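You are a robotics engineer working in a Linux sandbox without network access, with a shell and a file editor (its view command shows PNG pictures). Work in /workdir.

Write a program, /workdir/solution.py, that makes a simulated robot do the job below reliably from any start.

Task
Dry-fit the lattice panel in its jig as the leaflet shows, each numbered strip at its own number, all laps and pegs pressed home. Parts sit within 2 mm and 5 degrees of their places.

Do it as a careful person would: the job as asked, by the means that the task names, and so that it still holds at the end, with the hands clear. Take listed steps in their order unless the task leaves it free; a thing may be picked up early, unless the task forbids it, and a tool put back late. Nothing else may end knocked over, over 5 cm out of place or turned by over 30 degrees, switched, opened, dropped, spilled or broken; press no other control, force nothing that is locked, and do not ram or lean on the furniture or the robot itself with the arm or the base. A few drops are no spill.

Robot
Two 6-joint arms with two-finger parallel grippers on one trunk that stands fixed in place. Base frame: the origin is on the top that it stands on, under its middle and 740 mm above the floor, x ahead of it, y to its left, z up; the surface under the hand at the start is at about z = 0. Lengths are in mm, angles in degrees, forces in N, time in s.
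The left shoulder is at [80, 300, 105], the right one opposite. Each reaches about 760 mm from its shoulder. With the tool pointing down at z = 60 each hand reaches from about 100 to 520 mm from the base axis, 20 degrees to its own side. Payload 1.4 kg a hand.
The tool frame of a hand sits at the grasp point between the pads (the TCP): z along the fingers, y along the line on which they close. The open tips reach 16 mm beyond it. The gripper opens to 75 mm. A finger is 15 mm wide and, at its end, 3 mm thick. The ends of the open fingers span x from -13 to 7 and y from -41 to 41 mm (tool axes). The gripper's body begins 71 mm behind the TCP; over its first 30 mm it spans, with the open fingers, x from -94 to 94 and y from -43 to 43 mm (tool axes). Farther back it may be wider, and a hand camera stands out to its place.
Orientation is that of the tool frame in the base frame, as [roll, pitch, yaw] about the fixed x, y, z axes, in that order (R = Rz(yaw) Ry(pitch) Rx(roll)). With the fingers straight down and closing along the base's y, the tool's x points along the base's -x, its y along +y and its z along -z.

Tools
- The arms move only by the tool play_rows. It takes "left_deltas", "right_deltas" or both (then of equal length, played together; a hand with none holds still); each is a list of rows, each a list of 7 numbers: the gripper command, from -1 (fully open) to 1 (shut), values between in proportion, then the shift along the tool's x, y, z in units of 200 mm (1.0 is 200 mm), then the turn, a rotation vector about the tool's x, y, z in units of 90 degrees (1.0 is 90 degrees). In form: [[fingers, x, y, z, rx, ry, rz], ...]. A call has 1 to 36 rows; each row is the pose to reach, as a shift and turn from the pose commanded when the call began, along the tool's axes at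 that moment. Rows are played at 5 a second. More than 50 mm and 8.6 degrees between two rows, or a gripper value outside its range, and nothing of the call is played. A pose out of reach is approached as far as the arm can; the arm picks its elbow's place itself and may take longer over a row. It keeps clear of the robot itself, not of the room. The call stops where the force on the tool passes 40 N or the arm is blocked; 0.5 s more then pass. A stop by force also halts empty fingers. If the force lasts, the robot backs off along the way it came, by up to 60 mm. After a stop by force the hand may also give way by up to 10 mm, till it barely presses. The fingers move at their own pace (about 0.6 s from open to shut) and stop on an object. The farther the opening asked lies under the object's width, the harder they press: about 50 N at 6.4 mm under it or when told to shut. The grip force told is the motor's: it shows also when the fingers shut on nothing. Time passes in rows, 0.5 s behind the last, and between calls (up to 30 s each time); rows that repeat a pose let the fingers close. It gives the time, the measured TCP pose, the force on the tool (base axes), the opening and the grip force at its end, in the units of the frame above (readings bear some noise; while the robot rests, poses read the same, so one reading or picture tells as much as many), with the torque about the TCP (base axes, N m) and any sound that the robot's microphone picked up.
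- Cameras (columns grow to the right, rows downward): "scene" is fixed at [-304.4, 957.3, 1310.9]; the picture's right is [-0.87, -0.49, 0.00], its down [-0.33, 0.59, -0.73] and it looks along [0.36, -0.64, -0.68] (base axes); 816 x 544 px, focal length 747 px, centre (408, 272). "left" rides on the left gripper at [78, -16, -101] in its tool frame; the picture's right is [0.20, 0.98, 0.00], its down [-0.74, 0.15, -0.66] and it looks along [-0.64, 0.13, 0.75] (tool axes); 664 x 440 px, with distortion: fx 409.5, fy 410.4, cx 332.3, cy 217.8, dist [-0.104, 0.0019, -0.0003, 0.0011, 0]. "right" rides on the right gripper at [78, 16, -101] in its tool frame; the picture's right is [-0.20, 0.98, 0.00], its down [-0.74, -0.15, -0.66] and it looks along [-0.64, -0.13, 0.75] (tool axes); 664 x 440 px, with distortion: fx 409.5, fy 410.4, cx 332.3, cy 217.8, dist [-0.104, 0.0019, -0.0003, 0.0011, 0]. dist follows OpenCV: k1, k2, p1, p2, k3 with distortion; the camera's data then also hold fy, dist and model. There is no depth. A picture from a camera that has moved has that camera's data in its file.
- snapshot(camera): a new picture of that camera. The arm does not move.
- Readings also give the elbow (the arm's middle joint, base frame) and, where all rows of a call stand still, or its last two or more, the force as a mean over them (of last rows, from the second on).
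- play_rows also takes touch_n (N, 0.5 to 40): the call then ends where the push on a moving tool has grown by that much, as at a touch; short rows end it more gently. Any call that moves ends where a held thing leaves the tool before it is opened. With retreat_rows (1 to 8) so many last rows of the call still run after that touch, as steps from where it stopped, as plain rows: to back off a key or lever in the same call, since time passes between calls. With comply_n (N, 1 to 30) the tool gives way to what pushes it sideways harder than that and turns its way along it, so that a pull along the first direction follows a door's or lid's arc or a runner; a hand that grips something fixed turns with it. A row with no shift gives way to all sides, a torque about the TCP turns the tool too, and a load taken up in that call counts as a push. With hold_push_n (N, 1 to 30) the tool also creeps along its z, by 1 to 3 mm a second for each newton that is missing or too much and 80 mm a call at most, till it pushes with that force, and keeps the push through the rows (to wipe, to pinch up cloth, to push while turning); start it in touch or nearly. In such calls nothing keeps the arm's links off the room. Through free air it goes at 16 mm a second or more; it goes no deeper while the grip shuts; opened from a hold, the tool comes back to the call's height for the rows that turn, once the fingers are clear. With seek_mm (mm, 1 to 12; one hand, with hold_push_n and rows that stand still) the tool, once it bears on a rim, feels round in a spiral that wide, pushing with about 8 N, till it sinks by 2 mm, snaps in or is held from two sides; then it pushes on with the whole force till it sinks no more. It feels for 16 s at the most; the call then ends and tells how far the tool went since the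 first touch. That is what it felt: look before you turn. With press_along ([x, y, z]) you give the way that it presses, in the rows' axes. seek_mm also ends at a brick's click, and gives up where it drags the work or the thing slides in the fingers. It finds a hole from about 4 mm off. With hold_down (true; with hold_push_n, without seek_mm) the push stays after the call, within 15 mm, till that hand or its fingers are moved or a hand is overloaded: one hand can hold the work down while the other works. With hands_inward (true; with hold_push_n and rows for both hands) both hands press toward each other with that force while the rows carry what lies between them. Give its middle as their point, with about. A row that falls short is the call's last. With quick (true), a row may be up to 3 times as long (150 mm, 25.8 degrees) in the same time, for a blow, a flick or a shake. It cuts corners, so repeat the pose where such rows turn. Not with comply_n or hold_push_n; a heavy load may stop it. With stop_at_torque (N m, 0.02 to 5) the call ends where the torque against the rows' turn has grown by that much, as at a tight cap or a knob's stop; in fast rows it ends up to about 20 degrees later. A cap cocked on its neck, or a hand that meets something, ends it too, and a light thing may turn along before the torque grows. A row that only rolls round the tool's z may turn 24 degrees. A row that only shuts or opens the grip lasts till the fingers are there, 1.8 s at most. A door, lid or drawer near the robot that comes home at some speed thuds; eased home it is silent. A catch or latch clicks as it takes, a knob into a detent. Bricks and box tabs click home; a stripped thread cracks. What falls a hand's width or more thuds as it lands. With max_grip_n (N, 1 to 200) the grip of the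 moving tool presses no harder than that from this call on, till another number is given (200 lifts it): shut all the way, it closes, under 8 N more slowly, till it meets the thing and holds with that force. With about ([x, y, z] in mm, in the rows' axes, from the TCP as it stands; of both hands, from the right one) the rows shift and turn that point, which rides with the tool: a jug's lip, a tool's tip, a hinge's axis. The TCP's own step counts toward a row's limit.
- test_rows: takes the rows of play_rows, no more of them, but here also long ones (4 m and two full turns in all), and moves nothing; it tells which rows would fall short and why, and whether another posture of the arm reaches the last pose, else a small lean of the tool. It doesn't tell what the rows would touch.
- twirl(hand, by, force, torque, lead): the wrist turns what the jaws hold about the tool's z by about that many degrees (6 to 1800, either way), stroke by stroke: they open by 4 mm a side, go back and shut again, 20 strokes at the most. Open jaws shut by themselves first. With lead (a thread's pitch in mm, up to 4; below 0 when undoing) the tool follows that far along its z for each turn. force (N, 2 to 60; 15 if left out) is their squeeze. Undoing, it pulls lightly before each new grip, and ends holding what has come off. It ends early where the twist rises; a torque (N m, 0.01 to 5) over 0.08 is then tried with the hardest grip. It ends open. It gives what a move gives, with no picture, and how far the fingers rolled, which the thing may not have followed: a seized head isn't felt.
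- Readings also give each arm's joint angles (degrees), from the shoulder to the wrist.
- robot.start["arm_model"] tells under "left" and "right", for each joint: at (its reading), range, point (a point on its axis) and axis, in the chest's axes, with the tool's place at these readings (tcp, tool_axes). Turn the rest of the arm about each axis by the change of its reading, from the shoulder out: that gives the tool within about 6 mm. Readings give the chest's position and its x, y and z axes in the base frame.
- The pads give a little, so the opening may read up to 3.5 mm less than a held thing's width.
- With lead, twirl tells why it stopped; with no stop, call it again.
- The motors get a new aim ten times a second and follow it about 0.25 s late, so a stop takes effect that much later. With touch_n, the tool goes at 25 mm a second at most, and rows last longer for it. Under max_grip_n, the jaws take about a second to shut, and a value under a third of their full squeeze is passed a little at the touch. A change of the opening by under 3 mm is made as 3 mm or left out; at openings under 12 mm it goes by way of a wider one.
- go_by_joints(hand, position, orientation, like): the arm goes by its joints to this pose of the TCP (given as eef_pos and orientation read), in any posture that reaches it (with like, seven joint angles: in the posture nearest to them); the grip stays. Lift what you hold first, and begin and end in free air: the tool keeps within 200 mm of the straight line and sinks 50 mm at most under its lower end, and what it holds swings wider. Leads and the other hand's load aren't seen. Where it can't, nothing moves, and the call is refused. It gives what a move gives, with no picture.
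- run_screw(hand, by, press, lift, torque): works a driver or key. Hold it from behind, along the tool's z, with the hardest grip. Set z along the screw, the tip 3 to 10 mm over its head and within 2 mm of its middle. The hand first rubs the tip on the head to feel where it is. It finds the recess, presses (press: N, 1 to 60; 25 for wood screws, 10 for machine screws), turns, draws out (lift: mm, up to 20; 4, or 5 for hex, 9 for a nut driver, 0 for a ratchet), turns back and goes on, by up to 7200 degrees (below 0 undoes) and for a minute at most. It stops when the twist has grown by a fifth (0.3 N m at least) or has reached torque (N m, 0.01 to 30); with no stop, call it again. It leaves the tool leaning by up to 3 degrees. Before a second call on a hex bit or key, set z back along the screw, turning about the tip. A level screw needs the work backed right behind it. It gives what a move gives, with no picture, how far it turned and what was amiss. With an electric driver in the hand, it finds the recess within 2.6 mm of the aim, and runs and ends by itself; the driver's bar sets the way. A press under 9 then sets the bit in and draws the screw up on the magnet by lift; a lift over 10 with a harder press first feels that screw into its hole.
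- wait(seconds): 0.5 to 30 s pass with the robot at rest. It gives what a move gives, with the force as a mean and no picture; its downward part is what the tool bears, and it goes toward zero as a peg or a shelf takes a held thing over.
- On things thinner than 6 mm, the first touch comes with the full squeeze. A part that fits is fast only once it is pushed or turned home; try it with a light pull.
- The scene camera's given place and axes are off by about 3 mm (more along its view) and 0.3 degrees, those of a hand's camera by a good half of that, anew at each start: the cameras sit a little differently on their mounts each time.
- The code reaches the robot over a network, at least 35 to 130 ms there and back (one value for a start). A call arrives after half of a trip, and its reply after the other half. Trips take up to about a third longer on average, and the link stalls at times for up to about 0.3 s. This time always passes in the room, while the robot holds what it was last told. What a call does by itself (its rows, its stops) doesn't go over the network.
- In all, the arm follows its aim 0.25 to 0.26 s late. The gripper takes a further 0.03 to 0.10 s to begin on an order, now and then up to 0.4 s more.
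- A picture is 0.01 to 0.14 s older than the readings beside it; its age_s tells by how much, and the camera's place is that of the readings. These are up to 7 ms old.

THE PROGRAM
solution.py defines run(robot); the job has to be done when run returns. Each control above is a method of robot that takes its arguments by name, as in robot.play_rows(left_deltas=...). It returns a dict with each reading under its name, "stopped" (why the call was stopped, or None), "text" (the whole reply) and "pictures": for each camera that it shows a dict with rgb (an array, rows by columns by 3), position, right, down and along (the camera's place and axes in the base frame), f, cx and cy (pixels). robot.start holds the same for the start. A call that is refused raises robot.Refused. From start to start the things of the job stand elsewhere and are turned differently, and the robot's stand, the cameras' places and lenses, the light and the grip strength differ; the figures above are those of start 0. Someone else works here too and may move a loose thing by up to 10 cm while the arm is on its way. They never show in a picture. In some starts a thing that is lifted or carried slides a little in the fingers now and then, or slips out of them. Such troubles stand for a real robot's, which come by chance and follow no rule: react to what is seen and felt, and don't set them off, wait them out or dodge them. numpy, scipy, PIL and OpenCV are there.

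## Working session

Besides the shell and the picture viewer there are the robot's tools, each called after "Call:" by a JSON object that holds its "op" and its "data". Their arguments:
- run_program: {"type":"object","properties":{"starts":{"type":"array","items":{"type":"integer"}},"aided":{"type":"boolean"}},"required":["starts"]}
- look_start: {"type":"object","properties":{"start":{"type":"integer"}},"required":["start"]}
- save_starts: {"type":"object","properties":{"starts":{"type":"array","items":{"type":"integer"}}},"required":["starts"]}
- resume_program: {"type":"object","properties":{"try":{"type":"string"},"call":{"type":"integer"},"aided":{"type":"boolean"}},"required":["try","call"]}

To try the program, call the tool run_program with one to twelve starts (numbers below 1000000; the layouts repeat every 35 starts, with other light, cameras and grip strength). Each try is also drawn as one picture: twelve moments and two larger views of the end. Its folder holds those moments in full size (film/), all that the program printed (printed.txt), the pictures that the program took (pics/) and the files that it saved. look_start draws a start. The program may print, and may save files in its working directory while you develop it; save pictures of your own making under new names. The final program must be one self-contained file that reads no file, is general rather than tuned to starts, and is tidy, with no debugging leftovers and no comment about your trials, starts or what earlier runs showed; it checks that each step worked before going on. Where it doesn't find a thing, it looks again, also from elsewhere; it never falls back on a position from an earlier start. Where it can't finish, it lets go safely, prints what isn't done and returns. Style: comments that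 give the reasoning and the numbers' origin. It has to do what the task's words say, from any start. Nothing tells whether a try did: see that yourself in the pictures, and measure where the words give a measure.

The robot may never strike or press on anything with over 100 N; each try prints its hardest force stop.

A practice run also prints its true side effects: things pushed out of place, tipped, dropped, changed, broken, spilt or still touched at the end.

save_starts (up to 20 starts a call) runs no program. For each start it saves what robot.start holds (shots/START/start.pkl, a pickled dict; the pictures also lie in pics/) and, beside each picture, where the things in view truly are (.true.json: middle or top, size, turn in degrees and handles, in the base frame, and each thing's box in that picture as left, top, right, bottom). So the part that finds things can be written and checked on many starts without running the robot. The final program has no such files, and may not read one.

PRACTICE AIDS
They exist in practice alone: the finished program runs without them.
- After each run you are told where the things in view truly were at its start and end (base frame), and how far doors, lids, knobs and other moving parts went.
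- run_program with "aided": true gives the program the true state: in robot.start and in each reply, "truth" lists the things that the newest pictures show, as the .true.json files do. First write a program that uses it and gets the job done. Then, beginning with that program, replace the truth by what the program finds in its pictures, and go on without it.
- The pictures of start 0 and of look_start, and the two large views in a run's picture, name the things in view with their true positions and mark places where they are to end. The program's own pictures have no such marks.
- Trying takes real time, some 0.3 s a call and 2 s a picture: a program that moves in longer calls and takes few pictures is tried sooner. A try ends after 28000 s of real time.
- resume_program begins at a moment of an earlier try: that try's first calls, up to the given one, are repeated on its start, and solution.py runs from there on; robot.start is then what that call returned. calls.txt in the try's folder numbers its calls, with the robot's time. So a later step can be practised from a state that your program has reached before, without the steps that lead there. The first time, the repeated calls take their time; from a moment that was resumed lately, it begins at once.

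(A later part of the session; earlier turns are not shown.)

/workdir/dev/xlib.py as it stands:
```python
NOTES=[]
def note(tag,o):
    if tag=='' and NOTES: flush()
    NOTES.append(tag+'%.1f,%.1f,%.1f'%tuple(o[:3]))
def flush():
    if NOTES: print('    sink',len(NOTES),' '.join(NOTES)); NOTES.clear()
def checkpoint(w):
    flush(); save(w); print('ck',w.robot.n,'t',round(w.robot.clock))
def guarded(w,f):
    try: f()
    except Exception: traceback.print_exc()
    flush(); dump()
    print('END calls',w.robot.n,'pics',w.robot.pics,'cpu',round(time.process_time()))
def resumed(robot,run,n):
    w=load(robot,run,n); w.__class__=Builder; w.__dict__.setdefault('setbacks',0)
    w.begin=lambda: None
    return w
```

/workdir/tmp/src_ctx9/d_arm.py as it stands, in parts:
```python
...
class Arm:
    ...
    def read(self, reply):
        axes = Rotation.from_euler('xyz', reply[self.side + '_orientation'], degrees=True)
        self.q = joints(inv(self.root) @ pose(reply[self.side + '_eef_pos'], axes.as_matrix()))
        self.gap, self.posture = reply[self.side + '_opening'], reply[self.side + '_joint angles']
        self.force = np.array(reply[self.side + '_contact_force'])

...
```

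```bash
cd /workdir && cat src/j_job.py; cat dev/dbg.py dev/x1.py; wc dev/xlib.py
```

```text
# ------------------------------------------------------------------------------------------------
# The job
# ------------------------------------------------------------------------------------------------

class Step:
    """A step of the leaflet.

    places: pose by number or name. ledges: the heights over its place at which a part may catch.
    aside: how far along its y it is offered, where a chamfer of the jig allows for that.
    """

    def __init__(self, kind, places, ledges, aside=0.):
        self.kind, self.places, self.ledges, self.aside = kind, places, ledges, aside


STEPS = [
    Step(STILE, {'far': shift(67, 0, FLOOR) @ turn(Z, 90),
                 'near': shift(-67, 0, FLOOR) @ turn(Z, -90)}, (6,), aside=1),
    Step(RAIL, {'right': shift(0, -157, FLOOR),
                'left': shift(0, 157, FLOOR) @ turn(Z, 180)}, (8,), aside=-.3),
    Step(PEG, dict(zip(('far right', 'near right', 'far left', 'near left'), CORNERS)), (16,)),
    Step(CROSS, {number: shift(0, y, FLOOR) for number, y in NUMBER_Y.items()}, (16,)),
    Step(LONG, {'far': shift(PITCH / 2, 0, FLOOR) @ turn(Z, 90),
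                'near': shift(-PITCH / 2, 0, FLOOR) @ turn(Z, 90)}, (18, 16, 8.7)),
]


def in_jig(part):
    return (np.abs(part_balls(part.kind, part.pose)[:, :2]) < np.add(POCKET, 10)).all(1).any()


def crowds(part, other):
    ours, theirs = (part_balls(each.kind, each.pose) for each in (part, other))
    return (norm(ours[:, None, :3] - theirs[:, :3], axis=2) - ours[:, 3:] - theirs[:, 3]).min() < 20


class Fitter(Handler):
    def wiggle(self, arm, T, push, side, along=0):
        """Pushes the held part down at T while it is rubbed to and fro, in all directions in turn.

        The wrist gives 4 mm to a newton, so forces decide where the part goes rather than aims.
        The strokes die away, which leaves it in their middle.
        """
        part, seat = arm.load
        arm.plan = arm.solve(T @ inv(seat), arm.heading)
        t = np.arange(1, 19)
        heading = RANDOM.uniform(0, 2 * np.pi) + t * np.pi / t[-1]
        size = side * np.minimum(t / 3, (t[-1] - t) / 8).clip(0, 1)
        stroke = size * np.sin(t * np.pi / 2)
        twisting = size * np.sin(t * 2 * np.pi / 3) * .3 * part.kind.length / 1000
        arm.exert(T, np.c_[stroke * np.cos(heading) + along, stroke * np.sin(heading),
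                           np.full(len(t), -push), twisting])

    def press(self, arm, T, seat, force):
        """Presses down on what is at seat in the tool; returns its height over T after that.

        The push is eased off first, as the arm bends under it in a way that isn't read.
        """
        for push, rows in ((force, 4), (3, 2)):
            here = T @ pose((inv(T) @ arm.tool @ seat)[:3, 3].clip((-1, -1, 0), (1, 1, 99)))
            arm.plan = arm.solve(here @ inv(seat), arm.heading)
            arm.exert(here, np.outer(np.minimum(np.arange(1, rows + 1) / (rows - 1), 1),
                                     (0, 0, -push, 0)))
        return (inv(T) @ arm.tool @ seat)[Z, 3]

    def tip_in(self, arm, T, attempt):
        """Puts a rail in one end first, and levels it with that end pushed against the stile.

        Slid about level on the laps, it would drag the loose stiles together. In case they have
        moved, further attempts take the ends in turn and begin farther in.
        """
        unseat, ends = inv(arm.load[1]), np.array([-1, 1])
        room = leeway(arm.solve(up(T, 29) @ turn(Y, 5 * ends) @ unseat))
        end = ends[room.argmin() if attempt % 2 and room.min() > 1 else room.argmax()]
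        # The high end is turned 1 mm toward the fence, whose chamfer leads it in.
        T = T @ shift(y=-.5) @ turn(Z, .5 * end)
        # Tipped by 5 degrees, the low end comes down on the fence, clear of the stile; from there
        # it is drawn into the corner of the stile's lap and shoulder.
        landing, corner = (T @ shift(*at) @ turn(Y, 5 * end) @ unseat
                           for at in ((-(4 + 3 * attempt) * end, -1.7, 10.4), (0, .3, 7.2)))
        trim = inv(landing) @ arm.descend(landing, (19, 14, 8, 3, 0))
        note('', arm.offset(T))
        arm.exert(T, np.array([(0, 0, -1.5, 0)] * 2))
        if arm.offset(T)[Z] > 12.5:
            raise Trouble('the rail has landed on a stile')
        arm.exert(T, np.array([(1.2 * end, .8, -1.2, 0)] * (5 + attempt)), corner @ trim)
        note('>', arm.offset(T))
        arm.exert(T, np.array([(2 * end, -.8, -.5, .05 * end)] * 7), up(T, 2) @ unseat @ trim)
        note('t', arm.offset(T))
        for side in (1.5, 2, 2.5):
            if (height := arm.offset(T)[Z]) > 4.7:
                self.wiggle(arm, up(T, height), 3, side, end)
                note('~', arm.offset(T))
        if arm.offset(T)[Z] > 4.7:
            raise Trouble('the rail has caught on a stile')

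    def sink(self, arm, step, T):
        """Works the held part down, ledge by ledge."""
        seat, centre = arm.load[1], np.zeros(2)
        tool = arm.descend(T @ inv(seat), step.ledges[0] + np.array([10, 6, 3]))
        note('', arm.offset(T))
        for ledge in (*step.ledges, 0):
            # On a ledge the height reads up to 2 mm low; 4.5 mm beyond it the push is about 4 N.
            passed = max(ledge - 3.3, 3)
            if arm.offset(T)[Z] > passed:
                arm.move(up(tool, max(ledge - 4.5, -1.5)), step=2.5)
                note('v', arm.offset(T))
            stuck = 0
            while (height := arm.offset(T)[Z]) > passed:
                if stuck == 9:
                    raise Trouble(f'the {step.kind.name} is stuck {height:.0f} mm over its place')
                self.wiggle(arm, T @ shift(*centre, height), 3, 1.5 + .5 * stuck)
                note('~', arm.offset(T))
                centre = (centre - .4 * arm.offset(T)[:2]).clip(-4, 4)
                if step.kind is PEG or stuck in (4, 7):
                    self.press(arm, T, seat, min(step.kind.firm, 20 + stuck))
                    note('p', arm.offset(T))
                stuck += arm.offset(T)[Z] > height - 1.2

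    def press_home(self, arm, step, T):
        for _ in range(3):
            height = self.press(arm, T, arm.load[1], step.kind.firm)
            note('P', arm.offset(T))
            if height < 1.2:
                return
            self.wiggle(arm, up(T, height), 5, 3)
        raise Trouble(f'the {step.kind.name} does not go home')

    def fit(self, arm, step, place):
        """Fits the held part and lets go of it. If it sticks, it is lifted and offered again."""
        part, _ = arm.load
        for attempt in range(4):
            T = self.bring(arm, place)
            try:
                if step.kind is RAIL:
                    self.tip_in(arm, T @ shift(y=step.aside), attempt)
                else:
                    self.sink(arm, step, T @ shift(y=step.aside))
                self.press_home(arm, step, T)
                break
            except Trouble as trouble:
                if not arm.holds(part.kind):
                    raise
                # Pulling on a peg that has begun to bind would lift the rail; and what is nearly
                # home may only sit low in the fingers. The inspection sees to both.
                if arm.offset(T)[Z] < (13 if part.kind is PEG else 3):
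                    break
                if attempt == 3:
                    raise
                print(f'Trying again, as {trouble}.')
                self.withdraw(arm)
        if step.kind is STILE:  # against its fence, which leaves the most room for the rails
            arm.exert(T, np.array([(0, -3, -1, 0)] * 3))
        part.fitted = True
        self.release(arm, T)

    def seating(self, parts):
        """Measures fitted parts, from as many sides as it takes.

        Gives for each its twist from its place and the heights of its ends; None if not seen.
        """
        priors, levers, firmness, pulls = {}, {}, {}, {}
        for part in parts:
            half = part.kind.length / 2
            priors[part] = variances(.4, .4, 3, .3, .5 if part.kind is PEG else 170 / half, .15)
            levers[part] = np.array([(0, 0, 1, 0, np.radians(x), 0) for x in (half, -half)])
            firmness[part], pulls[part] = np.linalg.inv(priors[part]), np.zeros(6)

        def doubt(part):
            return (levers[part] @ np.linalg.solve(firmness[part], levers[part].T)).trace() ** .5

        for _ in range(8):
            doubtful = [part for part in parts if doubt(part) > .8]
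            if not doubtful:
                break
            points = [apply(part.pose, [(x * part.kind.length, 0, part.kind.height)
                                        for x in (-.45, 0, .45)]) for part in doubtful]
            view = self.look_at(np.vstack(points), distances=(170, 290), variety=.7)
            for part in parts if view.anchored else []:
                fit = Fit(view, [part.thing], self.things(part) + view.hand, part.pose, priors[part])
                if fit.share > .45 and fit.count >= 12:
                    firmness[part] += fit.information
                    pulls[part] += (fit.information + np.linalg.inv(priors[part])) @ fit.x
        twists = {part: np.linalg.solve(firmness[part], pulls[part]) for part in parts}
        trace('seating', *[f'{p.kind.name[:2]}{(levers[p] @ twists[p]).round(1)}{doubt(p):.1f}' for p in parts])
        return {part: (twists[part], levers[part] @ twists[part]) if doubt(part) < 2 else None
                for part in parts}

    def tamp(self, part, x, force):
        """Presses on a fitted part with shut fingertips; returns how high it stands there."""
        spot = part.pose @ shift(x, 0, part.kind.height)
        leans, yaws = (a.ravel() for a in np.meshgrid(range(-10, 41, 10), range(0, 360, 30)))
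        # Upright, the tips' middle goes to the spot; leaning, their lower edge does.
        held = (shift(x, 0, part.kind.height) @ turn(Z, yaws) @ DOWN @ turn(Y, -leans)
                @ shift(4 * np.sign(leans), 0, -TIP - np.abs(leans) / 40))
        ways = [(cost + (lean / 20) ** 2, arm, tool) for arm in self.arms
                for lean, cost, tool in zip(leans, *self.ways_to_hold(arm, part, part.pose, held)[:2])]
        cost, arm, tool = min(ways, key=lambda way: way[0])
        if np.isinf(cost):
            raise Trouble(f'the {part.kind.name} can not be pressed on')
        self.travel(arm, arm.solve(up(tool, HOVER)), 0)
        self.look(arm)
        arm.move(arm.descend(tool, (22, 17, 14)), step=2.5)
        height = self.press(arm, spot, inv(tool) @ spot, force)
        trace('tamped', part.kind.name, x, height)
        self.withdraw(arm)
        return height

    def inspect(self, step):
        """Checks all that is fitted, and presses home what stands proud.

        A part of this step that still isn't home counts as loose again. Others are returned.
        """
        parts = [part for part in self.parts if part.fitted  # a peg that was home stays there
                 and (part.kind is not PEG or step.kind is PEG or part in self.proud)]
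        for last in (False, True):
            seats, parts = self.seating(parts), []
            for part, seat in seats.items():
                if seat and seat[1].max() < 1.3 + .3 * last:  # the task allows 2 mm
                    continue
                if part.kind is PEG:  # hard to see against the frame, so touch decides
                    if self.tamp(part, 0, 28) > 1.2:
                        parts.append(part)
                    continue
                parts.append(part)
                if seat and not last:
                    for x, height in zip((-.4, .4), seat[1]):
                        if height > 1:
                            self.tamp(part, x * part.kind.length, 15)
        for part in parts:
            if part.kind is step.kind and part.kind is not PEG:
                if seats[part]:
                    part.pose, part.fitted = part.pose @ twist(seats[part][0]), False
                else:
                    self.lose(part)
        return [part for part in parts if part.fitted]


class Builder(Fitter):
    def __init__(self, robot):
        super().__init__(robot)
        self.proud = []  # parts that are in their places, but were not found to be home

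    def open_places(self, step):
        return {name: T for name, T in step.places.items()
                if not any(part.fitted and norm(part.pose[:3, 3] - T[:3, 3]) < 12
                           for part in self.parts)}

    def candidates(self, step):
        """The loose parts of a step. If some lie in the jig, and so in the way, only those."""
        parts = [part for part in self.parts if part.kind.upright is step.kind and not part.fitted]
        self.search(parts)
        if step.kind is CROSS:
            self.read_numbers()
        parts = [part for part in parts if part.loose]
        return [part for part in parts if in_jig(part)] or parts

    def next_move(self, step, parts):
        """The cheapest move toward an open place: part, place, arm, grasp and where to; or None."""
        moves = []
        for name, goal in self.open_places(step).items():
            moves += [(self.plan(part, goal), part, goal) for part in parts
                      if part.kind is step.kind and (step.kind is not CROSS or part.number == name)]
            moves = [move for move in moves if np.isfinite(move[0][0])]
            if moves and not self.setbacks:
                break
        if not moves:
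            return None
        (cost, arm, grasp, target), part, goal = min(moves, key=lambda move: move[0][0])
        trace('plan', cost, part.kind.name, arm.side, untwist(GRASPS[part.kind][0][grasp]), untwist(part.pose), '->', 'goal' if target is goal else 'stop', untwist(target))
        return part, goal, arm, grasp, target

    def stand_down(self, arm):
        """Stands the held part wherever that is easy."""
        part, seat = arm.load
        spots = self.stopovers(part)
        costs = [self.ways_to_hold(arm, part, up(T, 2.5), inv(seat)[None])[0][0] for T in spots]
        self.set_down(arm, spots[np.argmin(costs + RANDOM.uniform(0, 1, len(costs)))])

    def shift_aside(self, part):
        """Leaves a part upright and in the open, or a step nearer to that; says whether it could."""
        costs = self.grasp_costs(part, part.pose)
        if np.isinf(costs.min()):
            return self.shove(part)
        costs += RANDOM.uniform(0, 2 * self.setbacks, costs.shape)
        index, grasp = np.unravel_index(costs.argmin(), costs.shape)
        arm = self.arms[index]
        self.pick(part, arm, grasp)
        if part.kind not in KINDS:
            self.hand_over(arm)
            arm = self.other(arm)
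        self.stand_down(arm)
        return True

    def advance(self, step):
        """Moves one part, to its place or toward it."""
        parts = self.candidates(step)
        intruders = [part for part in self.parts if part.loose and in_jig(part)
                     and part.kind is not step.kind]
        move = None if intruders else self.next_move(step, parts)
        if move is None:
            awkward = intruders or [part for part in parts if part.kind is not step.kind
                                    or np.isinf(self.grasp_costs(part, part.pose).min())]
            awkward += [part for part in self.parts if part.loose and part not in awkward
                        and any(crowds(part, each) for each in awkward)]
            if not any(self.shift_aside(part) for part in awkward):
                raise Trouble(f'no {step.kind.name} is found that can be brought to its place')
            return
        part, goal, arm, grasp, target = move
        self.pick(part, arm, grasp)
        if target is goal:
            self.fit(arm, step, goal)
            self.setbacks = 0
        else:
            self.set_down(arm, target)

    def free_hands(self):
        """After a setback: notes what was dropped, and stands down what is still held."""
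        for arm in self.arms:
            if arm.load and not arm.holds(arm.load[0].kind):
                part, seat = arm.load
                arm.load, part.pose = None, arm.tool @ seat
                trace('DROPPED', part.kind.name, untwist(part.pose))
                self.lose(part)
                self.scan_scene()
            if arm.load or arm.tool[2, 3] < 100:
                self.withdraw(arm)
            if arm.load:
                self.stand_down(arm)

    def do(self, step):
        """Works at a step until all its parts are seen to be home."""
        for name, T in step.places.items():
            if Space(None, self.feet()).distance(part_balls(step.kind, T)[:, :3]).min() < -4:
                raise Trouble(f"an arm's foot stands in the place of the {name} {step.kind.name}")
        for _ in range(12 + 6 * step.kind.count):
            try:
                checkpoint(self)
                self.free_hands()
                if self.open_places(step):
                    self.advance(step)
                    continue
                self.proud = self.inspect(step)
                if not self.open_places(step):
                    return
            except Trouble as trouble:
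                print(f'Setback: {trouble}.')
                self.setbacks += 1
                if self.setbacks > 6:
                    break
        raise Trouble(f'the {step.kind.name}s could not be fitted')

    def build(self):
        self.begin()
        self.search(self.parts)
        for step in STEPS:
            self.do(step)

    def finish(self):
        """Stands down what is held, takes the hands away, and tells what isn't done."""
        if self.base is not None:
            for _ in range(3):
                try:
                    self.free_hands()
                    for arm in self.arms:
                        self.travel(arm, self.parking(arm), 40, alone=False)
                    break
                except Trouble as trouble:
                    print(f'Setback: {trouble}.')
        undone = [f'{step.kind.name} ({name})' for step in STEPS for name in self.open_places(step)]
        undone += [f'a {part.kind.name} may not be home' for part in self.proud]
        print(f'Not done: {", ".join(undone)}.' if undone else 'The panel is fitted.')


def run(robot):
    builder = Builder(robot)
    try:
        builder.build()
    except Trouble as trouble:
        print(f'Giving up: {trouble}.')
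    finally:
        builder.finish()


# ---- dev only ----
import pickle, time, traceback, io, glob, os
np.set_printoptions(precision=2, suppress=True, linewidth=200)
class Spy:
    def __init__(s, robot): s.r=robot; s.start=robot.start; s.Refused=robot.Refused; s.n=0; s.pics=0; s.truth=None; s.clock=0; s.rows=[]
    def __getattr__(s, name):
        def call(**kw):
            s.n+=1; rep=getattr(s.r,name)(**kw); s.last=rep; s.clock=rep.get('clock',s.clock)
            CALLS.append((s.n,name,kw,{k:v for k,v in rep.items() if k not in ('pictures','text','truth')}))
            if name=='snapshot': s.pics+=1; s.truth=rep.get('truth')
            odd=[l for l in rep['text'].split('\n') if l.strip() and not l.startswith(('left_','right_','chest','clock','left j','right j'))]
            if name!='snapshot' and (rep.get('stopped') or any(w in rep['text'] for w in ('out of reach','sound','heard','click','thud')) or 'seek_mm' in kw): print('  !',s.n,odd)
            return rep
        return call
SPY=[None]; CALLS=[]; PLAYS=[]
_play=Arm.play
def play(self,aims):
    try: _play(self,aims)
    finally: PLAYS.append(dict(n=SPY[0].n,side=self.side,aims=np.array(aims),q=self.q,plan=self.plan,force=self.force,joints=np.array(SPY[0].last[self.side+'_joint angles']),pos=np.array(SPY[0].last[self.side+'_eef_pos']),load=bool(self.load)))
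Arm.play=play
def trace(*a):
    flush()
    if TRACE: print('   ',SPY[0].n,*[round(float(x),2) if isinstance(x,(float,np.floating)) else x for x in a])
TRACE=True
LOOKS=[]
_Fit=Fit
class Fit(_Fit):
    last=None
    def __init__(s,*a): super().__init__(*a); Fit.last=s
_look=Workshop.look
def look(self,arm):
    v=_look(self,arm); f=Fit.last
    if VERBOSE or (f.count>50 and not v.anchored): print('    %d look'%self.robot.n,arm.side,f.x,round(f.share,2),f.count)
    LOOKS.append(dict(n=self.robot.n,side=arm.side,camera=v.camera,q=arm.q,aim=arm.aim,heading=arm.heading,gap=arm.gap,anchored=v.anchored,info=f.information,mount=arm.calibration.mount,load=arm.load and (arm.load[0].kind.name,arm.load[1]),grey=v.grey,
        parts=[(STANCES.index(p.kind),p.pose,p.fitted) for p in self.parts],truth=self.robot.truth,base=self.base))
    return v
Workshop.look=look
VERBOSE=False
def listing(w):
    for p in w.parts: print('  ',p.kind.name,None if p.pose is None else untwist(p.pose),p.number or '','fitted' if p.fitted else '')
def dump(): pickle.dump(LOOKS,open('looks.pkl','wb')); pickle.dump((CALLS,PLAYS),open('calls.pkl','wb'))
# checkpoints
def _cls(): return {c.__name__:c for c in globals().values() if isinstance(c,type) and c.__module__==Part.__module__}
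def save(w):
    names=_cls()
    class P(pickle.Pickler):
        def persistent_id(s,o):
            if isinstance(o,Kind): return ('kind',STANCES.index(o))
            if isinstance(o,Shape) and any(o is k.shape for k in KINDS): return ('shape',[k.shape for k in KINDS].index(o))
            if isinstance(o,np.ndarray) and any(o is T for _,T in STOCK): return ('slot',[o is T for _,T in STOCK].index(True))
            if isinstance(o,Spy): return ('robot',)
            if isinstance(o,type) and o.__name__ in names: return ('class',o.__name__)
    keep={}
    for k,v in w.views.items():
        keep[k]=dict(v.__dict__)
        for a in ('rgb','ycc','hue'): v.__dict__.pop(a,None)
        v.hand=[]
    b=w.__dict__.pop('begin',None)
    with open('ck_%d.pkl'%w.robot.n,'wb') as f: P(f).dump(w)
    for k,v in w.views.items(): v.__dict__.update(keep[k])
def load(robot,run,n):
    names=_cls(); spy=Spy(robot); spy.n=n; SPY[0]=spy
    class U(pickle.Unpickler):
        def persistent_load(s,p): return (STANCES[p[1]] if isinstance(p[1],int) else {k.name:k for k in KINDS}[p[1]]) if p[0]=='kind' else KINDS[p[1]].shape if p[0]=='shape' else STOCK[p[1]][1] if p[0]=='slot' else spy if p[0]=='robot' else names[p[1]]
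    return U(open(sorted(glob.glob('/workdir/runs/%s*/ck_%d.pkl'%(run,n)))[0],'rb')).load()
def fresh(robot,cls):
    SPY[0]=Spy(robot); return cls(SPY[0])
def run(robot, job=None):
    w=fresh(robot,Builder)
    import sys
    real=sys.stdout; buf=io.StringIO(); sys.stdout=buf
    def whole():
        try: (job or Builder.build)(w)
        except Trouble as t: print('Giving up:',t)
        finally: w.finish()
    try: guarded(w,whole)
    finally: sys.stdout=real
    open('log.txt','w').write(buf.getvalue())
    L=buf.getvalue().split('\n')
    print('\n'.join(l[:130] for l in L if l.startswith(('Setback','Trying','END','Trace','  File','Not done','Giving')) or 'Error' in l or 'DROPPED' in l or 'tamped' in l)[-1200:])
 17  42 614 dev/xlib.py
```

```bash
cd /workdir && cat dev/xlib.py; for s in 28 32; do echo == $s; grep -n -B7 -A6 "Trying" runs/034_start$s/log.txt | cut -c1-330; done
```

```text
NOTES=[]
def note(tag,o):
    if tag=='' and NOTES: flush()
    NOTES.append(tag+'%.1f,%.1f,%.1f'%tuple(o[:3]))
def flush():
    if NOTES: print('    sink',len(NOTES),' '.join(NOTES)); NOTES.clear()
def checkpoint(w):
    flush(); save(w); print('ck',w.robot.n,'t',round(w.robot.clock))
def guarded(w,f):
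    try: f()
    except Exception: traceback.print_exc()
    flush(); dump()
    print('END calls',w.robot.n,'pics',w.robot.pics,'cpu',round(time.process_time()))
def resumed(robot,run,n):
    w=load(robot,run,n); w.__class__=Builder; w.__dict__.setdefault('setbacks',0)
    w.begin=lambda: None
    return w
== 28
18-    189 seating st[-0.1  0.1]0.6
19-ck 189 t 460
20-    190 plan 1.06 rail right [ -2.32   0.    24.71   0.   170.     0.  ] [-131.12 -370.05    0.16   -0.07   -0.01   -4.24] -> goal [   0. -157.   12.    0.    0.    0.]
21-    196 refit [-0.15 -0.04  1.01 -0.06 -0.13  0.38]
22-    201 gripped [-0.45  0.26  0.41 -0.01  0.08  0.16] 31.0 [ 0.7 -0.2  0.4]
23-    203 in hand [ 0.63 -0.22 -0.29  0.02 -0.09  0.23] 0.66 101 | [ 0.87 -0.24 -0.47 -0.   -0.11  0.23] 0.66 101
24-    206 in hand [ 0.09 -0.02 -0.11  0.   -0.02 -0.02] 0.58 93 | [ 0.21 -0.03 -0.22 -0.01 -0.04 -0.02] 0.58 94
25:Trying again, as the rail has caught on a stile.
26-    sink 6 3.9,-1.5,10.4 >0.5,0.6,7.9 t-0.2,-1.6,7.9 ~-0.4,-1.2,8.5 ~0.1,-0.5,8.7 ~0.0,-0.8,8.6
27-    222 in hand [ 0.15  0.27  0.05 -0.02 -0.41  0.04] 0.61 77 | [-0.95  0.34  1.21 -0.01  0.03  0.14] 0.57 92
28-    sink 4 -7.2,-1.7,10.7 >1.7,1.1,6.3 t2.4,-0.0,2.6 P0.7,-0.2,1.0
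29-ck 235 t 540
30-    237 plan 8.94 rail right [-40.25   0.    24.92   0.   160.     0.  ] [ 184.85 -389.84    0.24   -0.13   -0.38    9.98] -> stop [-156.06  352.31    0.      0.      0.     75.  ]
31-    240 refit [ 0.97  4.24 -0.79  0.02  0.5   0.23]
--
35-    256 down [ 0.39 -1.33 -0.61  0.04 -0.04 -0.15] [1.1 1.  2. ]
36-ck 259 t 582
37-    261 plan 1.18 rail left [   2.32    0.     24.71 -179.32    0.     15.69] [-154.67  352.34   -0.      0.     -0.     74.85] -> goal [  0. 157.  12.   0.   0. 180.]
38-    266 refit [-1.99  2.45  0.54  0.    0.08  0.41]
39-    271 gripped [ 0.69 -0.37  0.78 -0.04  0.12 -0.07] 31.0 [0.2 0.2 0.3]
40-    273 in hand [-0.73  0.22  0.32 -0.03  0.2  -0.22] 0.7 84 | [-0.52  0.26  0.48 -0.01  0.2  -0.22] 0.7 84
41-    276 in hand [0.02 0.   0.07 0.04 0.03 0.09] 0.45 70 | [-0.37  0.02  0.4   0.03 -0.41  0.12] 0.53 89
42:Trying again, as the rail has caught on a stile.
43-    sink 6 -4.1,-1.9,9.9 >1.2,1.2,6.7 t2.6,0.2,6.4 ~0.9,-0.0,7.2 ~1.1,1.0,7.6 ~0.6,1.6,7.2
44-    292 in hand [-0.07  0.05  0.21  0.02  0.04  0.  ] 0.54 84 | [-0.43  0.14  0.51  0.05 -0.33  0.11] 0.55 89
45-    sink 4 7.0,-1.7,11.6 >-1.0,1.6,8.7 t-2.8,-0.6,0.8 P-0.5,0.4,0.5
46-ck 305 t 666
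47-    329 seating st[ 0.1 -0.6]0.3 st[ 0.4 -0.1]0.4 ra[-0.1 -0. ]0.2 ra[ 0.1 -0.6]0.2
48-    329 seating
== 32
24-ck 158 t 361
25-    158 DROPPED rail [  -1.81 -409.16   20.88   -0.25   -0.16  -16.59]
26-    165 plan 1.79 rail right [ -2.32   0.    24.71   0.   170.     0.  ] [  -2.44 -408.4     0.64    0.11   -0.23  -18.42] -> goal [   0. -157.   12.    0.    0.    0.]
27-    168 refit [-0.81 -0.66  0.31 -0.03  0.02  0.04]
28-    173 gripped [ 1.65  0.02  1.5   0.08  0.   -0.04] 30.8 [-0.1  0.6 -0.4]
29-    175 in hand [ 0.51 -0.04  0.38  0.05 -0.14 -0.07] 0.71 98 | [ 0.25 -0.01  0.56  0.09 -0.15 -0.06] 0.71 97
30-    178 in hand [-0.03 -0.    0.1   0.04  0.02 -0.04] 0.58 92 | [-0.13  0.    0.19  0.05  0.03 -0.05] 0.58 91
31:Trying again, as the rail has caught on a stile.
32-    sink 6 3.7,-1.1,9.4 >-0.9,0.6,7.4 t-2.0,-0.5,7.7 ~-1.2,-0.1,8.6 ~0.9,0.0,8.4 ~-8.7,-0.9,7.5
33-    194 in hand [-0.06  0.34  0.03  0.04 -0.19 -0.03] 0.6 77 | [-1.89  0.35  1.96  0.01  0.54  0.06] 0.59 98
34-    sink 4 -6.2,-1.0,11.1 >0.3,1.1,7.2 t1.2,0.1,2.8 P-0.8,-0.0,0.8
35-ck 207 t 442
36-    209 plan 1.75 rail right [   2.32    0.     24.71 -179.32    0.     15.69] [-186.52 -426.91    0.65   -0.27    0.54   74.53] -> goal [  0. 157.  12.   0.   0. 180.]
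37-    212 refit [ 0.04  0.5   0.08 -0.02 -0.13 -0.15]
38-    217 gripped [ 0.24 -0.18  0.72  0.03  0.18 -0.02] 30.8 [ 0.2 -0.8  0.1]
39-    219 in hand [-0.37 -0.17  0.37 -0.03 -0.1  -0.03] 0.84 93 | [-0.19 -0.21  0.55 -0.08 -0.15 -0.03] 0.84 94
40-    223 in hand [-0.05 -0.    0.06 -0.   -0.01  0.06] 0.41 85 | [ 0.13 -0.06  0.28 -0.01 -0.1   0.02] 0.42 85
41:Trying again, as the rail has caught on a stile.
42-    sink 6 -4.2,-2.5,10.2 >0.5,2.0,5.7 t3.0,-2.3,7.3 ~0.7,-0.7,7.6 ~-0.4,-1.2,7.7 ~1.7,-0.6,7.6
43-    239 in hand [-0.08  0.09  0.1  -0.03  0.19 -0.08] 0.42 85 | [ 1.14 -0.3   1.4  -0.03 -0.3  -0.26] 0.44 86
44-    sink 4 6.9,-1.9,10.7 >-1.3,1.6,7.0 t-2.2,1.4,0.4 P-1.1,1.0,0.1
45-ck 252 t 517
46-    273 seating st[-0.1  0.2]0.2 st[ 0.5 -0.3]0.3 ra[-0.5  0.1]0.3 ra[-0.3  0.1]0.2
47-    273 seating
```

```bash
cd /workdir && for s in 27 33; do echo == $s; grep -n -B7 -A6 "Trying\|Setback: the left" runs/034_start$s/log.txt | cut -c1-600; done
```

```text
== 27
133-    615 seating
134-ck 615 t 1137
135-    615 plan 1.86 long strip left [-20.1    0.    24.21   0.   170.     0.  ] [151.   0.   7.   0.   0.  90.] -> goal [18.  0. 12.  0.  0. 90.]
136-    619 refit [-3.77  0.31  1.03  0.23 -0.01  0.07]
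137-    624 gripped [ 1.14  0.53  1.46 -0.29  0.05 -0.03] 5.0 [0.7 0.4 0.6]
138-    626 in hand [-0.    0.34  0.05 -0.01 -0.07 -0.04] 0.52 51 | [-0.    0.36  0.19 -0.01 -0.47  0.03] 0.52 50
139-    629 in hand [-0.    0.13  0.09 -0.01 -0.09  0.02] 0.4 47 | [ 0.    0.36  0.87 -0.01 -0.87  0.09] 0.4 45
140:Trying again, as the long strip is stuck 12 mm over its place.
141-    sink 18 0.1,-0.1,21.7 v-0.2,0.5,14.1 v-0.1,0.5,13.0 ~0.0,1.1,13.0 ~0.4,1.2,12.9 ~0.5,-0.1,12.7 v-0.0,0.1,12.5 ~0.4,-0.1,12.9 ~-0.5,0.0,12.7 ~0.2,0.7,12.7 ~-0.2,0.9,12.6 ~1.6,-0.4,12.7 p1.5,-0.1,12.7 ~1.8,0.3,12.6 ~2.1,-0.2,12.8 ~1.3,0.5,12.2 p1.6,0.4,12.3 ~1.3,1.4,12.5
142-    656 in hand [-0.    0.04  0.19  0.01 -0.22 -0.18] 0.34 45 | [-0.    0.27  0.87 -0.   -2.67  0.19] 0.41 47
143-    sink 19 -0.1,-0.0,21.6 v0.7,1.2,14.6 v1.1,0.5,13.8 ~1.1,1.1,12.3 v1.3,0.9,12.0 ~1.7,0.8,12.2 ~0.7,0.4,12.3 ~0.2,0.7,12.3 ~0.7,-0.9,12.6 ~-0.2,0.8,12.1 p0.6,0.3,12.3 ~0.8,-0.4,12.3 ~-0.5,0.9,12.3 ~1.8,0.3,12.3 p2.1,0.5,12.3 ~-4.4,0.4,8.6 ~-2.4,0.1,4.1 v-3.1,0.3,0.3 P-3.2,0.0,0.1
144-ck 683 t 1304
145-    685 plan 2.46 long strip left [-21.8    0.    24.42   0.   160.     0.  ] [189.   0.   7.   0.   0.  90.] -> goal [-18.   0.  12.   0.   0.  90.]
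146-    688 refit [-3.26  0.3   1.48  0.26 -0.    0.17]
== 33
99-    488 in hand [ 1.09 -0.25 -0.24 -0.13 -0.24 -0.04] 0.6 61 | [ 1.6  -0.13 -0.95 -0.06 -1.34 -0.25] 0.63 59
100-    491 in hand [ 0.07 -0.08 -0.16 -0.13 -0.18 -0.04] 0.81 60 | [ 0.35 -0.02 -0.56 -0.16 -0.82 -0.14] 0.83 60
101-    sink 4 -0.4,-0.2,18.4 v0.8,0.2,11.7 v0.8,-0.1,-0.6 P1.4,0.2,-1.0
102-ck 501 t 972
103-    503 plan 2.96 cross strip left [ 33.75   0.    23.5    0.   180.     0.  ] [-176.2   225.15   -0.05    0.28    0.31   95.17] -> goal [ 0.  0. 12.  0.  0.  0.]
104-    506 refit [ 0.11 -0.47 -0.2  -0.07 -0.02  0.03]
105-  ! 511 ["left hand out of reach, approached as far as the arm can: row 1 (row 1: the arm would meet the robot's body; short by 5.0 mm and 0.0 degrees)"]
106:Setback: the left arm was stopped: at its reach.
107-ck 511 t 988
108-    514 plan 1.22 cross strip left [ -0.25   0.    23.5    0.   180.     0.  ] [-16. 290.   7.   0.   0.  90.] -> goal [  0. -72.  12.   0.   0.   0.]
109-    517 refit [-0.28 -0.05  0.25 -0.21  0.01  0.03]
110-    522 gripped [ 1.45  0.31 -0.04 -0.31  0.09  0.23] 5.1 [0.7 1.5 0.3]
111-    524 in hand [ 0.54 -0.35 -0.28 -0.09 -0.25  0.06] 0.6 60 | [ 1.06 -0.2  -1.18 -0.01 -1.37 -0.13] 0.64 56
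112-    527 in hand [ 0.05  0.04 -0.15 -0.02 -0.27 -0.03] 0.79 59 | [ 0.39  0.12 -0.6  -0.06 -1.24 -0.16] 0.84 56
```

```bash
cd /workdir && cat > tmp/ls.py <<'E'
import glob,re
for f in sorted(glob.glob('runs/03[1-9]_*/log.txt')):
    L=open(f).read().split('\n'); cur=None
    for l in L:
        if ' plan ' in l:
            cur='long strip' in l
            if cur: print(); print(f[5:17], l.split('long strip')[1][:45].strip(), l.split('->')[1][:5], end=' ')
        elif cur and 'refit' in l: print('refit',re.findall(r'-?[\d.]+',l.split('[')[1])[:3],end=' ')
        elif cur and 'sink' in l: print('n',l.split()[1],l.split()[-1],end=' ')
E
python3 tmp/ls.py
```

```text
031_start15/ right [-20.1    0.    24.21   0.   170.  goal refit ['3.81', '0.32', '1.12'] n 18 P3.0,-0.8,0.5 
031_start15/ right [ 14.2    0.    24.42   0.   160.  goal refit ['0.75', '0.25', '0.13'] n 7 P-1.1,-0.5,-0.2 
031_start16/ right [-20.1    0.    24.21   0.   170.  goal refit ['3.54', '0.24', '1.1'] n 16 ~-2.5,-0.1,12.0 n 15 P3.3,1.2,-0.1 
031_start16/ right [-20.1    0.    24.21   0.   170.  goal refit ['3.03', '0.33', '0.87'] n 11 P1.6,0.9,0.4 
031_start18/ right [-20.1    0.    24.21   0.   170.  goal refit ['1.49', '0.14', '0.3'] n 11 P4.0,1.1,-0.7 
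031_start18/ right [-21.8    0.    24.42   0.   160.  goal refit ['0.52', '0.23', '0.2'] n 12 P-1.7,-0.1,-0.7 
031_start4/l left [-20.1    0.    24.21   0.   170.     0  goal refit ['-0.68', '0.12', '-0.08'] n 7 P0.2,0.6,-0.7 
031_start4/l left [-20.1    0.    24.21   0.   170.     0  goal refit ['-0.23', '0.04', '-0.2'] n 7 P-0.9,0.7,-0.6 
033_start14/ right [-20.1    0.    24.21   0.   170.  goal refit ['3.4', '0.19', '0.85'] n 23 P1.8,-0.8,1.4 
033_start14/ right [-20.1    0.    24.21   0.   170.  goal refit ['2.54', '0.14', '0.73'] n 9 P1.1,-0.9,2.6 
033_start19/ right [ 15.9    0.    24.21   0.   170.  goal refit ['3.58', '0.26', '1.17'] n 13 P4.4,0.9,0.4 
033_start19/ right [ 15.9    0.    24.21   0.   170.  goal refit ['2.91', '0.38', '0.87'] n 18 P2.6,0.3,1.7 
033_start21/ right [ 15.9    0.    24.21   0.   170.  goal refit ['0.58', '0.26', '-0.06'] n 7 P1.0,0.9,-0.4 
033_start21/ right [ 15.9    0.    24.21   0.   170.  goal refit ['0.84', '0.25', '-0.15'] n 5 P0.1,0.4,-0.6 
033_start23/ right [ 15.9    0.    24.21   0.   170.  goal refit ['2.66', '0.34', '0.93'] n 11 P2.7,1.1,-0.1 
033_start23/ right [ 15.9    0.    24.21   0.   170.  goal refit ['1.09', '0.35', '0.14'] n 6 P0.8,1.0,0.0 
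034_start20/ right [-20.1    0.    24.21   0.   170.  goal refit ['0.55', '0.01', '-0.13'] n 7 P-0.7,0.5,0.6 
034_start20/ right [-20.1    0.    24.21   0.   170.  goal refit ['1.03', '0.23', '-0.11'] n 7 P0.8,-0.3,-0.3 
034_start24/ right [-20.1    0.    24.21   0.   170.  goal refit ['3.21', '0.21', '0.8'] n 15 P3.5,0.6,2.3 
034_start24/ right [-21.8    0.    24.42   0.   160.  goal refit ['1.', '0.18', '0.5'] n 6 P0.2,-0.1,0.6 
034_start25/ right [-20.1    0.    24.21   0.   170.  goal refit ['2.74', '0.17', '0.76'] n 18 P3.3,-0.3,0.6 
034_start25/ right [-20.1    0.    24.21   0.   170.  goal refit ['2.19', '0.22', '0.69'] n 17 P2.7,0.2,0.1 
034_start26/ right [-20.1    0.    24.21   0.   170.  goal refit ['1.16', '0.14', '0.12'] n 7 P-0.3,0.3,-0.1 
034_start26/ right [ 14.2    0.    24.42   0.   160.  goal refit ['0.75', '0.35', '0.06'] n 11 P1.3,-0.5,2.0 
034_start27/ left [-20.1    0.    24.21   0.   170.     0  goal refit ['-3.77', '0.31', '1.03'] n 18 ~1.3,1.4,12.5 n 19 P-3.2,0.0,0.1 
034_start27/ left [-21.8    0.    24.42   0.   160.     0  goal refit ['-3.26', '0.3', '1.48'] n 17 P-3.2,0.1,0.9 
034_start28/ right [-20.1    0.    24.21   0.   170.  goal refit ['0.98', '0.01', '0.06'] n 16 P1.8,0.1,-0.2 
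034_start28/ right [ 14.2    0.    24.42   0.   160.  goal refit ['0.24', '0.26', '0.14'] n 7 P-0.7,-0.4,-0.1 
034_start29/ right [-20.1    0.    24.21   0.   170.  goal refit ['3.52', '0.26', '1.19'] n 18 P3.2,1.1,0.8 
034_start29/ right [-20.1    0.    24.21   0.   170.  goal refit ['3.78', '0.31', '1.16'] n 12 P4.4,-0.2,1.1 
034_start30/ right [-21.8    0.    24.42   0.   160.  goal refit ['1.85', '0.17', '0.78'] n 6 P1.9,-0.2,0.2 
034_start30/ right [-23.19   0.    24.11   0.   150.  goal refit ['2.46', '0.46', '1.81'] n 7 P1.8,0.5,1.1 
034_start31/ right [-20.1    0.    24.21   0.   170.  goal refit ['3.16', '0.15', '0.72'] n 15 P2.0,-0.3,0.2 
034_start31/ right [-20.1    0.    24.21   0.   170.  goal refit ['2.75', '0.25', '0.86'] n 11 P2.5,0.4,-0.1 
034_start32/ right [-21.8    0.    24.42   0.   160.  goal refit ['0.25', '0.16', '0.13'] n 6 P-0.1,0.6,0.1 
034_start32/ right [-20.1    0.    24.21   0.   170.  goal refit ['-0.79', '-0.22', '-0.46'] n 7 P-2.0,0.7,-0.7 
034_start33/ left [-20.1    0.    24.21   0.   170.     0  goal refit ['-2.62', '0.14', '0.72'] n 6 P-1.8,1.5,0.9 
034_start33/ left [-20.1    0.    24.21   0.   170.     0  goal refit ['-2.69', '0.15', '0.92'] n 6 P-1.8,1.1,0.1 
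034_start34/ right [-20.1    0.    24.21   0.   170.  goal refit ['1.27', '0.15', '0.18'] n 6 P1.8,0.5,1.0 
034_start34/ right [-21.8    0.    24.42   0.   160.  goal refit ['0.94', '0.26', '0.3'] n 7 P0.4,-0.1,0.6 
```

```bash
cd /workdir && sed -n 85,98p runs/034_start33/log.txt | cut -c1-200; echo ...; sed -n 113,135p runs/034_start33/log.txt | cut -c1-200; echo; grep -n -B6 -A22 "DROPPED peg" runs/034_start34/log.txt | cut -c1-220
```

```text
    438 in hand [-0.66 -0.29 -0.11 -0.01 -0.09  0.06] 0.45 55 | [ 2.14 -0.18 -0.74 -0.01 -1.33 -0.13] 0.65 59
    441 in hand [-0.07 -0.06  0.06 -0.06 -0.05 -0.02] 0.86 59 | [-0.08 -0.08  0.18 -0.06 -0.23 -0.03] 0.86 59
    sink 4 0.2,-0.8,19.0 v0.5,-0.4,12.2 v0.4,0.2,-0.2 P0.4,-0.2,-1.2
ck 451 t 892
    453 plan 1.02 cross strip left [ -0.25   0.    23.5    0.   180.     0.  ] [107. 290.   7.   0.   0.  90.] -> goal [ 0. 72. 12.  0.  0.  0.]
    456 refit [-0.11  0.1   0.16 -0.01 -0.02 -0.08]
    461 gripped [ 0.33  0.31 -1.64 -0.06  0.09  0.02] 5.1 [-0.1  0.8  1.1]
    463 in hand [ 0.62 -0.29 -0.18 -0.09 -0.24 -0.01] 0.6 59 | [ 1.11 -0.18 -0.86 -0.03 -1.57 -0.24] 0.63 57
    466 in hand [ 0.08 -0.02 -0.13 -0.07 -0.2  -0.01] 0.84 59 | [ 0.41  0.05 -0.68 -0.12 -1.14 -0.15] 0.85 58
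    sink 4 0.1,-0.9,18.4 v0.1,0.6,11.2 v-0.4,-0.0,-0.9 P-0.6,-0.2,-0.9
ck 476 t 932
    478 plan 0.93 cross strip left [ -0.25   0.    23.5    0.   180.     0.  ] [ 25. 290.   7.   0.   0.  90.] -> goal [ 0. 36. 12.  0.  0.  0.]
    481 refit [-0.19  0.07  0.05 -0.04 -0.03 -0.03]
    486 gripped [-0.07  0.26  1.47  0.22  0.03 -0.05] 5.1 [1.  0.  0.4]
...
    sink 5 -1.5,0.1,18.6 v0.6,0.1,12.7 ~0.7,0.0,9.1 v0.4,0.1,-0.6 P0.9,0.8,-1.1
ck 538 t 1032
    540 plan 2.66 cross strip left [ 33.75   0.    23.5    0.   180.     0.  ] [-175.75  225.3    -0.26    0.25    0.23   95.2 ] -> goal [ 0.  0. 12.  0.  0.  0.]
    543 refit [ 0.12  0.05 -0.15 -0.04 -0.04 -0.02]
    548 gripped [ 0.15  0.08 -1.1  -0.08 -0.08 -0.07] 5.1 [ 1.1 -0.6 -0.1]
    550 in hand [ 0.85 -0.24  0.14 -0.09 -0.18  0.03] 0.67 60 | [ 0.95 -0.27  0.55 -0.11 -1.17 -0.08] 0.69 60
    553 in hand [ 0.07 -0.03  0.04 -0.04 -0.21 -0.02] 0.72 60 | [ 0.27 -0.02  0.1  -0.07 -1.14 -0.13] 0.73 60
    sink 4 -0.3,-0.4,19.1 v0.0,0.2,11.3 v0.2,0.8,-1.2 P0.6,0.6,-0.9
ck 563 t 1072
    565 plan 1.21 cross strip left [ -2.1    0.    24.21   0.   170.     0.  ] [148. 290.   7.   0.   0.  90.] -> goal [  0. -36.  12.   0.   0.   0.]
    568 refit [-0.11 -0.01 -0.07 -0.17 -0.02 -0.03]
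    573 gripped [-0.44 -0.16 -2.5   0.28 -0.29  0.1 ] 4.8 [-0.1  0.7 -0.4]
    575 in hand [-0.16 -0.18 -0.31 -0.16 -0.18  0.11] 0.58 59 | [ 0.81 -0.01 -1.25 -0.16 -1.34 -0.1 ] 0.64 59
    578 in hand [ 0.13  0.02 -0.23 -0.13 -0.13 -0.01] 0.78 59 | [ 0.75  0.14 -1.08 -0.21 -0.64 -0.13] 0.85 58
    sink 5 0.4,-0.3,18.9 v0.3,-0.9,13.5 ~0.1,0.3,9.3 v-0.4,-0.0,-0.2 P-0.4,-0.2,-1.0
ck 589 t 1116
    591 plan 1.13 cross strip left [ -2.1    0.    24.21   0.   170.     0.  ] [ 66. 290.   7.   0.   0.  90.] -> goal [   0. -108.   12.    0.    0.    0.]
    594 refit [-0.22 -0.05  0.   -0.15 -0.03 -0.04]
    599 gripped [-0.4   0.18  0.42 -0.25  0.07 -0.11] 5.1 [-0.6 -1.4  0.8]
    601 in hand [ 1.65 -0.14 -0.33 -0.11 -0.11  0.1 ] 0.57 55 | [ 2.55  0.01 -1.45 -0.02 -0.74 -0.11] 0.59 59
    604 in hand [ 0.22  0.04 -0.24 -0.06 -0.2  -0.  ] 0.77 56 | [ 0.82  0.14 -0.95 -0.11 -0.74 -0.13] 0.78 58
    sink 5 0.3,-0.4,18.7 v0.9,0.2,13.5 ~-0.3,-0.3,7.4 v0.7,0.6,-1.2 P0.2,0.2,-1.5
ck 615 t 1160

52-    244 refit [-0.09  0.1   0.47 -0.   -0.    0.04]
53-    249 gripped [ 1.08 -0.23  2.63  0.05  0.25  0.09] 6.5 [-0.4 -0.1 -0.7]
54-    251 in hand [ 0.17 -0.27 -0.01 -0.02  0.   -0.01] 0.7 22 | [ 0.63 -0.2  -0.56 -0.01  0.1  -0.01] 0.67 23
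55-  ! 252 ['stopped in row 19 (left hand): the held thing left the tool; the commanded pose is now the measured one']
56-Setback: the left arm was stopped: stopped in row 19 (left hand): the held thing left the tool; the commanded pose is now the measured one.
57-ck 252 t 527
58:    252 DROPPED peg [-172.87  104.31   36.46   -0.38   -0.21  -77.28]
59-    259 plan 1.31 peg left [ -1.79   0.    37.71   0.   170.     0.  ] [-42.5 405.    5.    0.    0.    0. ] -> goal [-67. 157.  12.   0.   0.   0.]
60-    263 refit [ 0.16  0.18 -0.09  0.01  0.01  0.02]
61-    268 gripped [-0.27 -0.61  0.43  0.14 -0.19  0.07] 6.5 [-0.1 -0.6  0.3]
62-    270 in hand [ 0.48  0.01 -0.01 -0.04 -0.04 -0.01] 0.64 26 | [ 0.76  0.24 -0.92  0.04 -1.03  0.  ] 0.62 27
63-    273 in hand [-0.26 -0.11 -0.03  0.03  0.03  0.  ] 0.13 26 | [-0.23 -0.01 -0.23  0.02  3.19  0.  ] 0.13 29
64-    sink 10 -0.9,-0.4,18.4 v0.7,-0.1,14.3 ~0.8,1.1,13.0 p0.8,0.5,6.8 v0.8,0.6,6.5 ~1.0,0.5,6.6 p0.9,0.7,6.5 ~-0.3,0.3,6.1 p-0.1,-0.5,-0.5 P-0.6,-0.7,-1.0
65-ck 292 t 613
66-    293 plan 7.04 peg left [ -1.79   0.    37.71   0.   170.     0.  ] [ 47.5 405.    5.    0.    0.    0. ] -> stop [-212.4    43.72    0.      0.      0.     90.  ]
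67-    296 refit [ 0.07  0.09  0.18  0.02  0.01 -0.1 ]
68-    301 gripped [-0.58  0.16  0.3   0.2  -0.1  -0.17] 6.5 [-0.7  0.3 -0.3]
69-    303 in hand [ 0.08 -0.22 -0.02 -0.02  0.   -0.02] 0.79 22 | [-0.42 -0.11 -1.38  0.01 -3.93 -0.02] 0.77 24
70-    306 in hand [ 0.09 -0.18 -0.07  0.06 -0.01  0.01] 0.61 25 | [ 1.57  0.18 -2.52 -0.   -0.97 -0.01] 0.66 23
71-    311 down [ 0.3   0.62  0.6   0.1  -0.03 -0.01] [ 0.1 -1.   3.7]
72-ck 314 t 653
73-    316 plan 1.05 peg right [ -1.79   0.    37.71   0.   170.     0.  ] [-211.74   43.54    0.      0.     -0.    -80.01] -> goal [  67. -157.   12.    0.    0.    0.]
74-    321 refit [-0.5  -0.28 -0.22 -0.1  -0.08 -0.04]
75-    326 gripped [ 0.51 -0.83  0.15 -0.19  0.06 -0.02] 6.5 [0.  0.4 0.4]
76-    328 in hand [ 0.02  0.23 -0.02  0.03 -0.02 -0.01] 0.57 23 | [-0.26  0.32 -0.29  0.03 -0.24 -0.  ] 0.6 22
77-    331 in hand [-0.06 -0.03 -0.01  0.01 -0.   -0.  ] 0.06 23 | [-0.24  0.15  2.76  0.01  0.72  0.01] 0.15 20
78-    sink 8 0.9,-0.2,16.8 v0.1,-0.5,13.9 ~-0.4,0.5,12.9 p0.1,0.5,6.4 v-0.2,0.4,6.0 ~-0.4,0.5,6.1 p0.2,1.0,-0.8 P0.8,1.2,-1.5
79-ck 347 t 713
80-    348 plan 4.57 peg left [ -4.6    0.    36.79   0.   140.     0.  ] [ 92.5 405.    5.    0.    0.    0. ] -> goal [ -67. -157.   12.    0.    0.    0.]
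```

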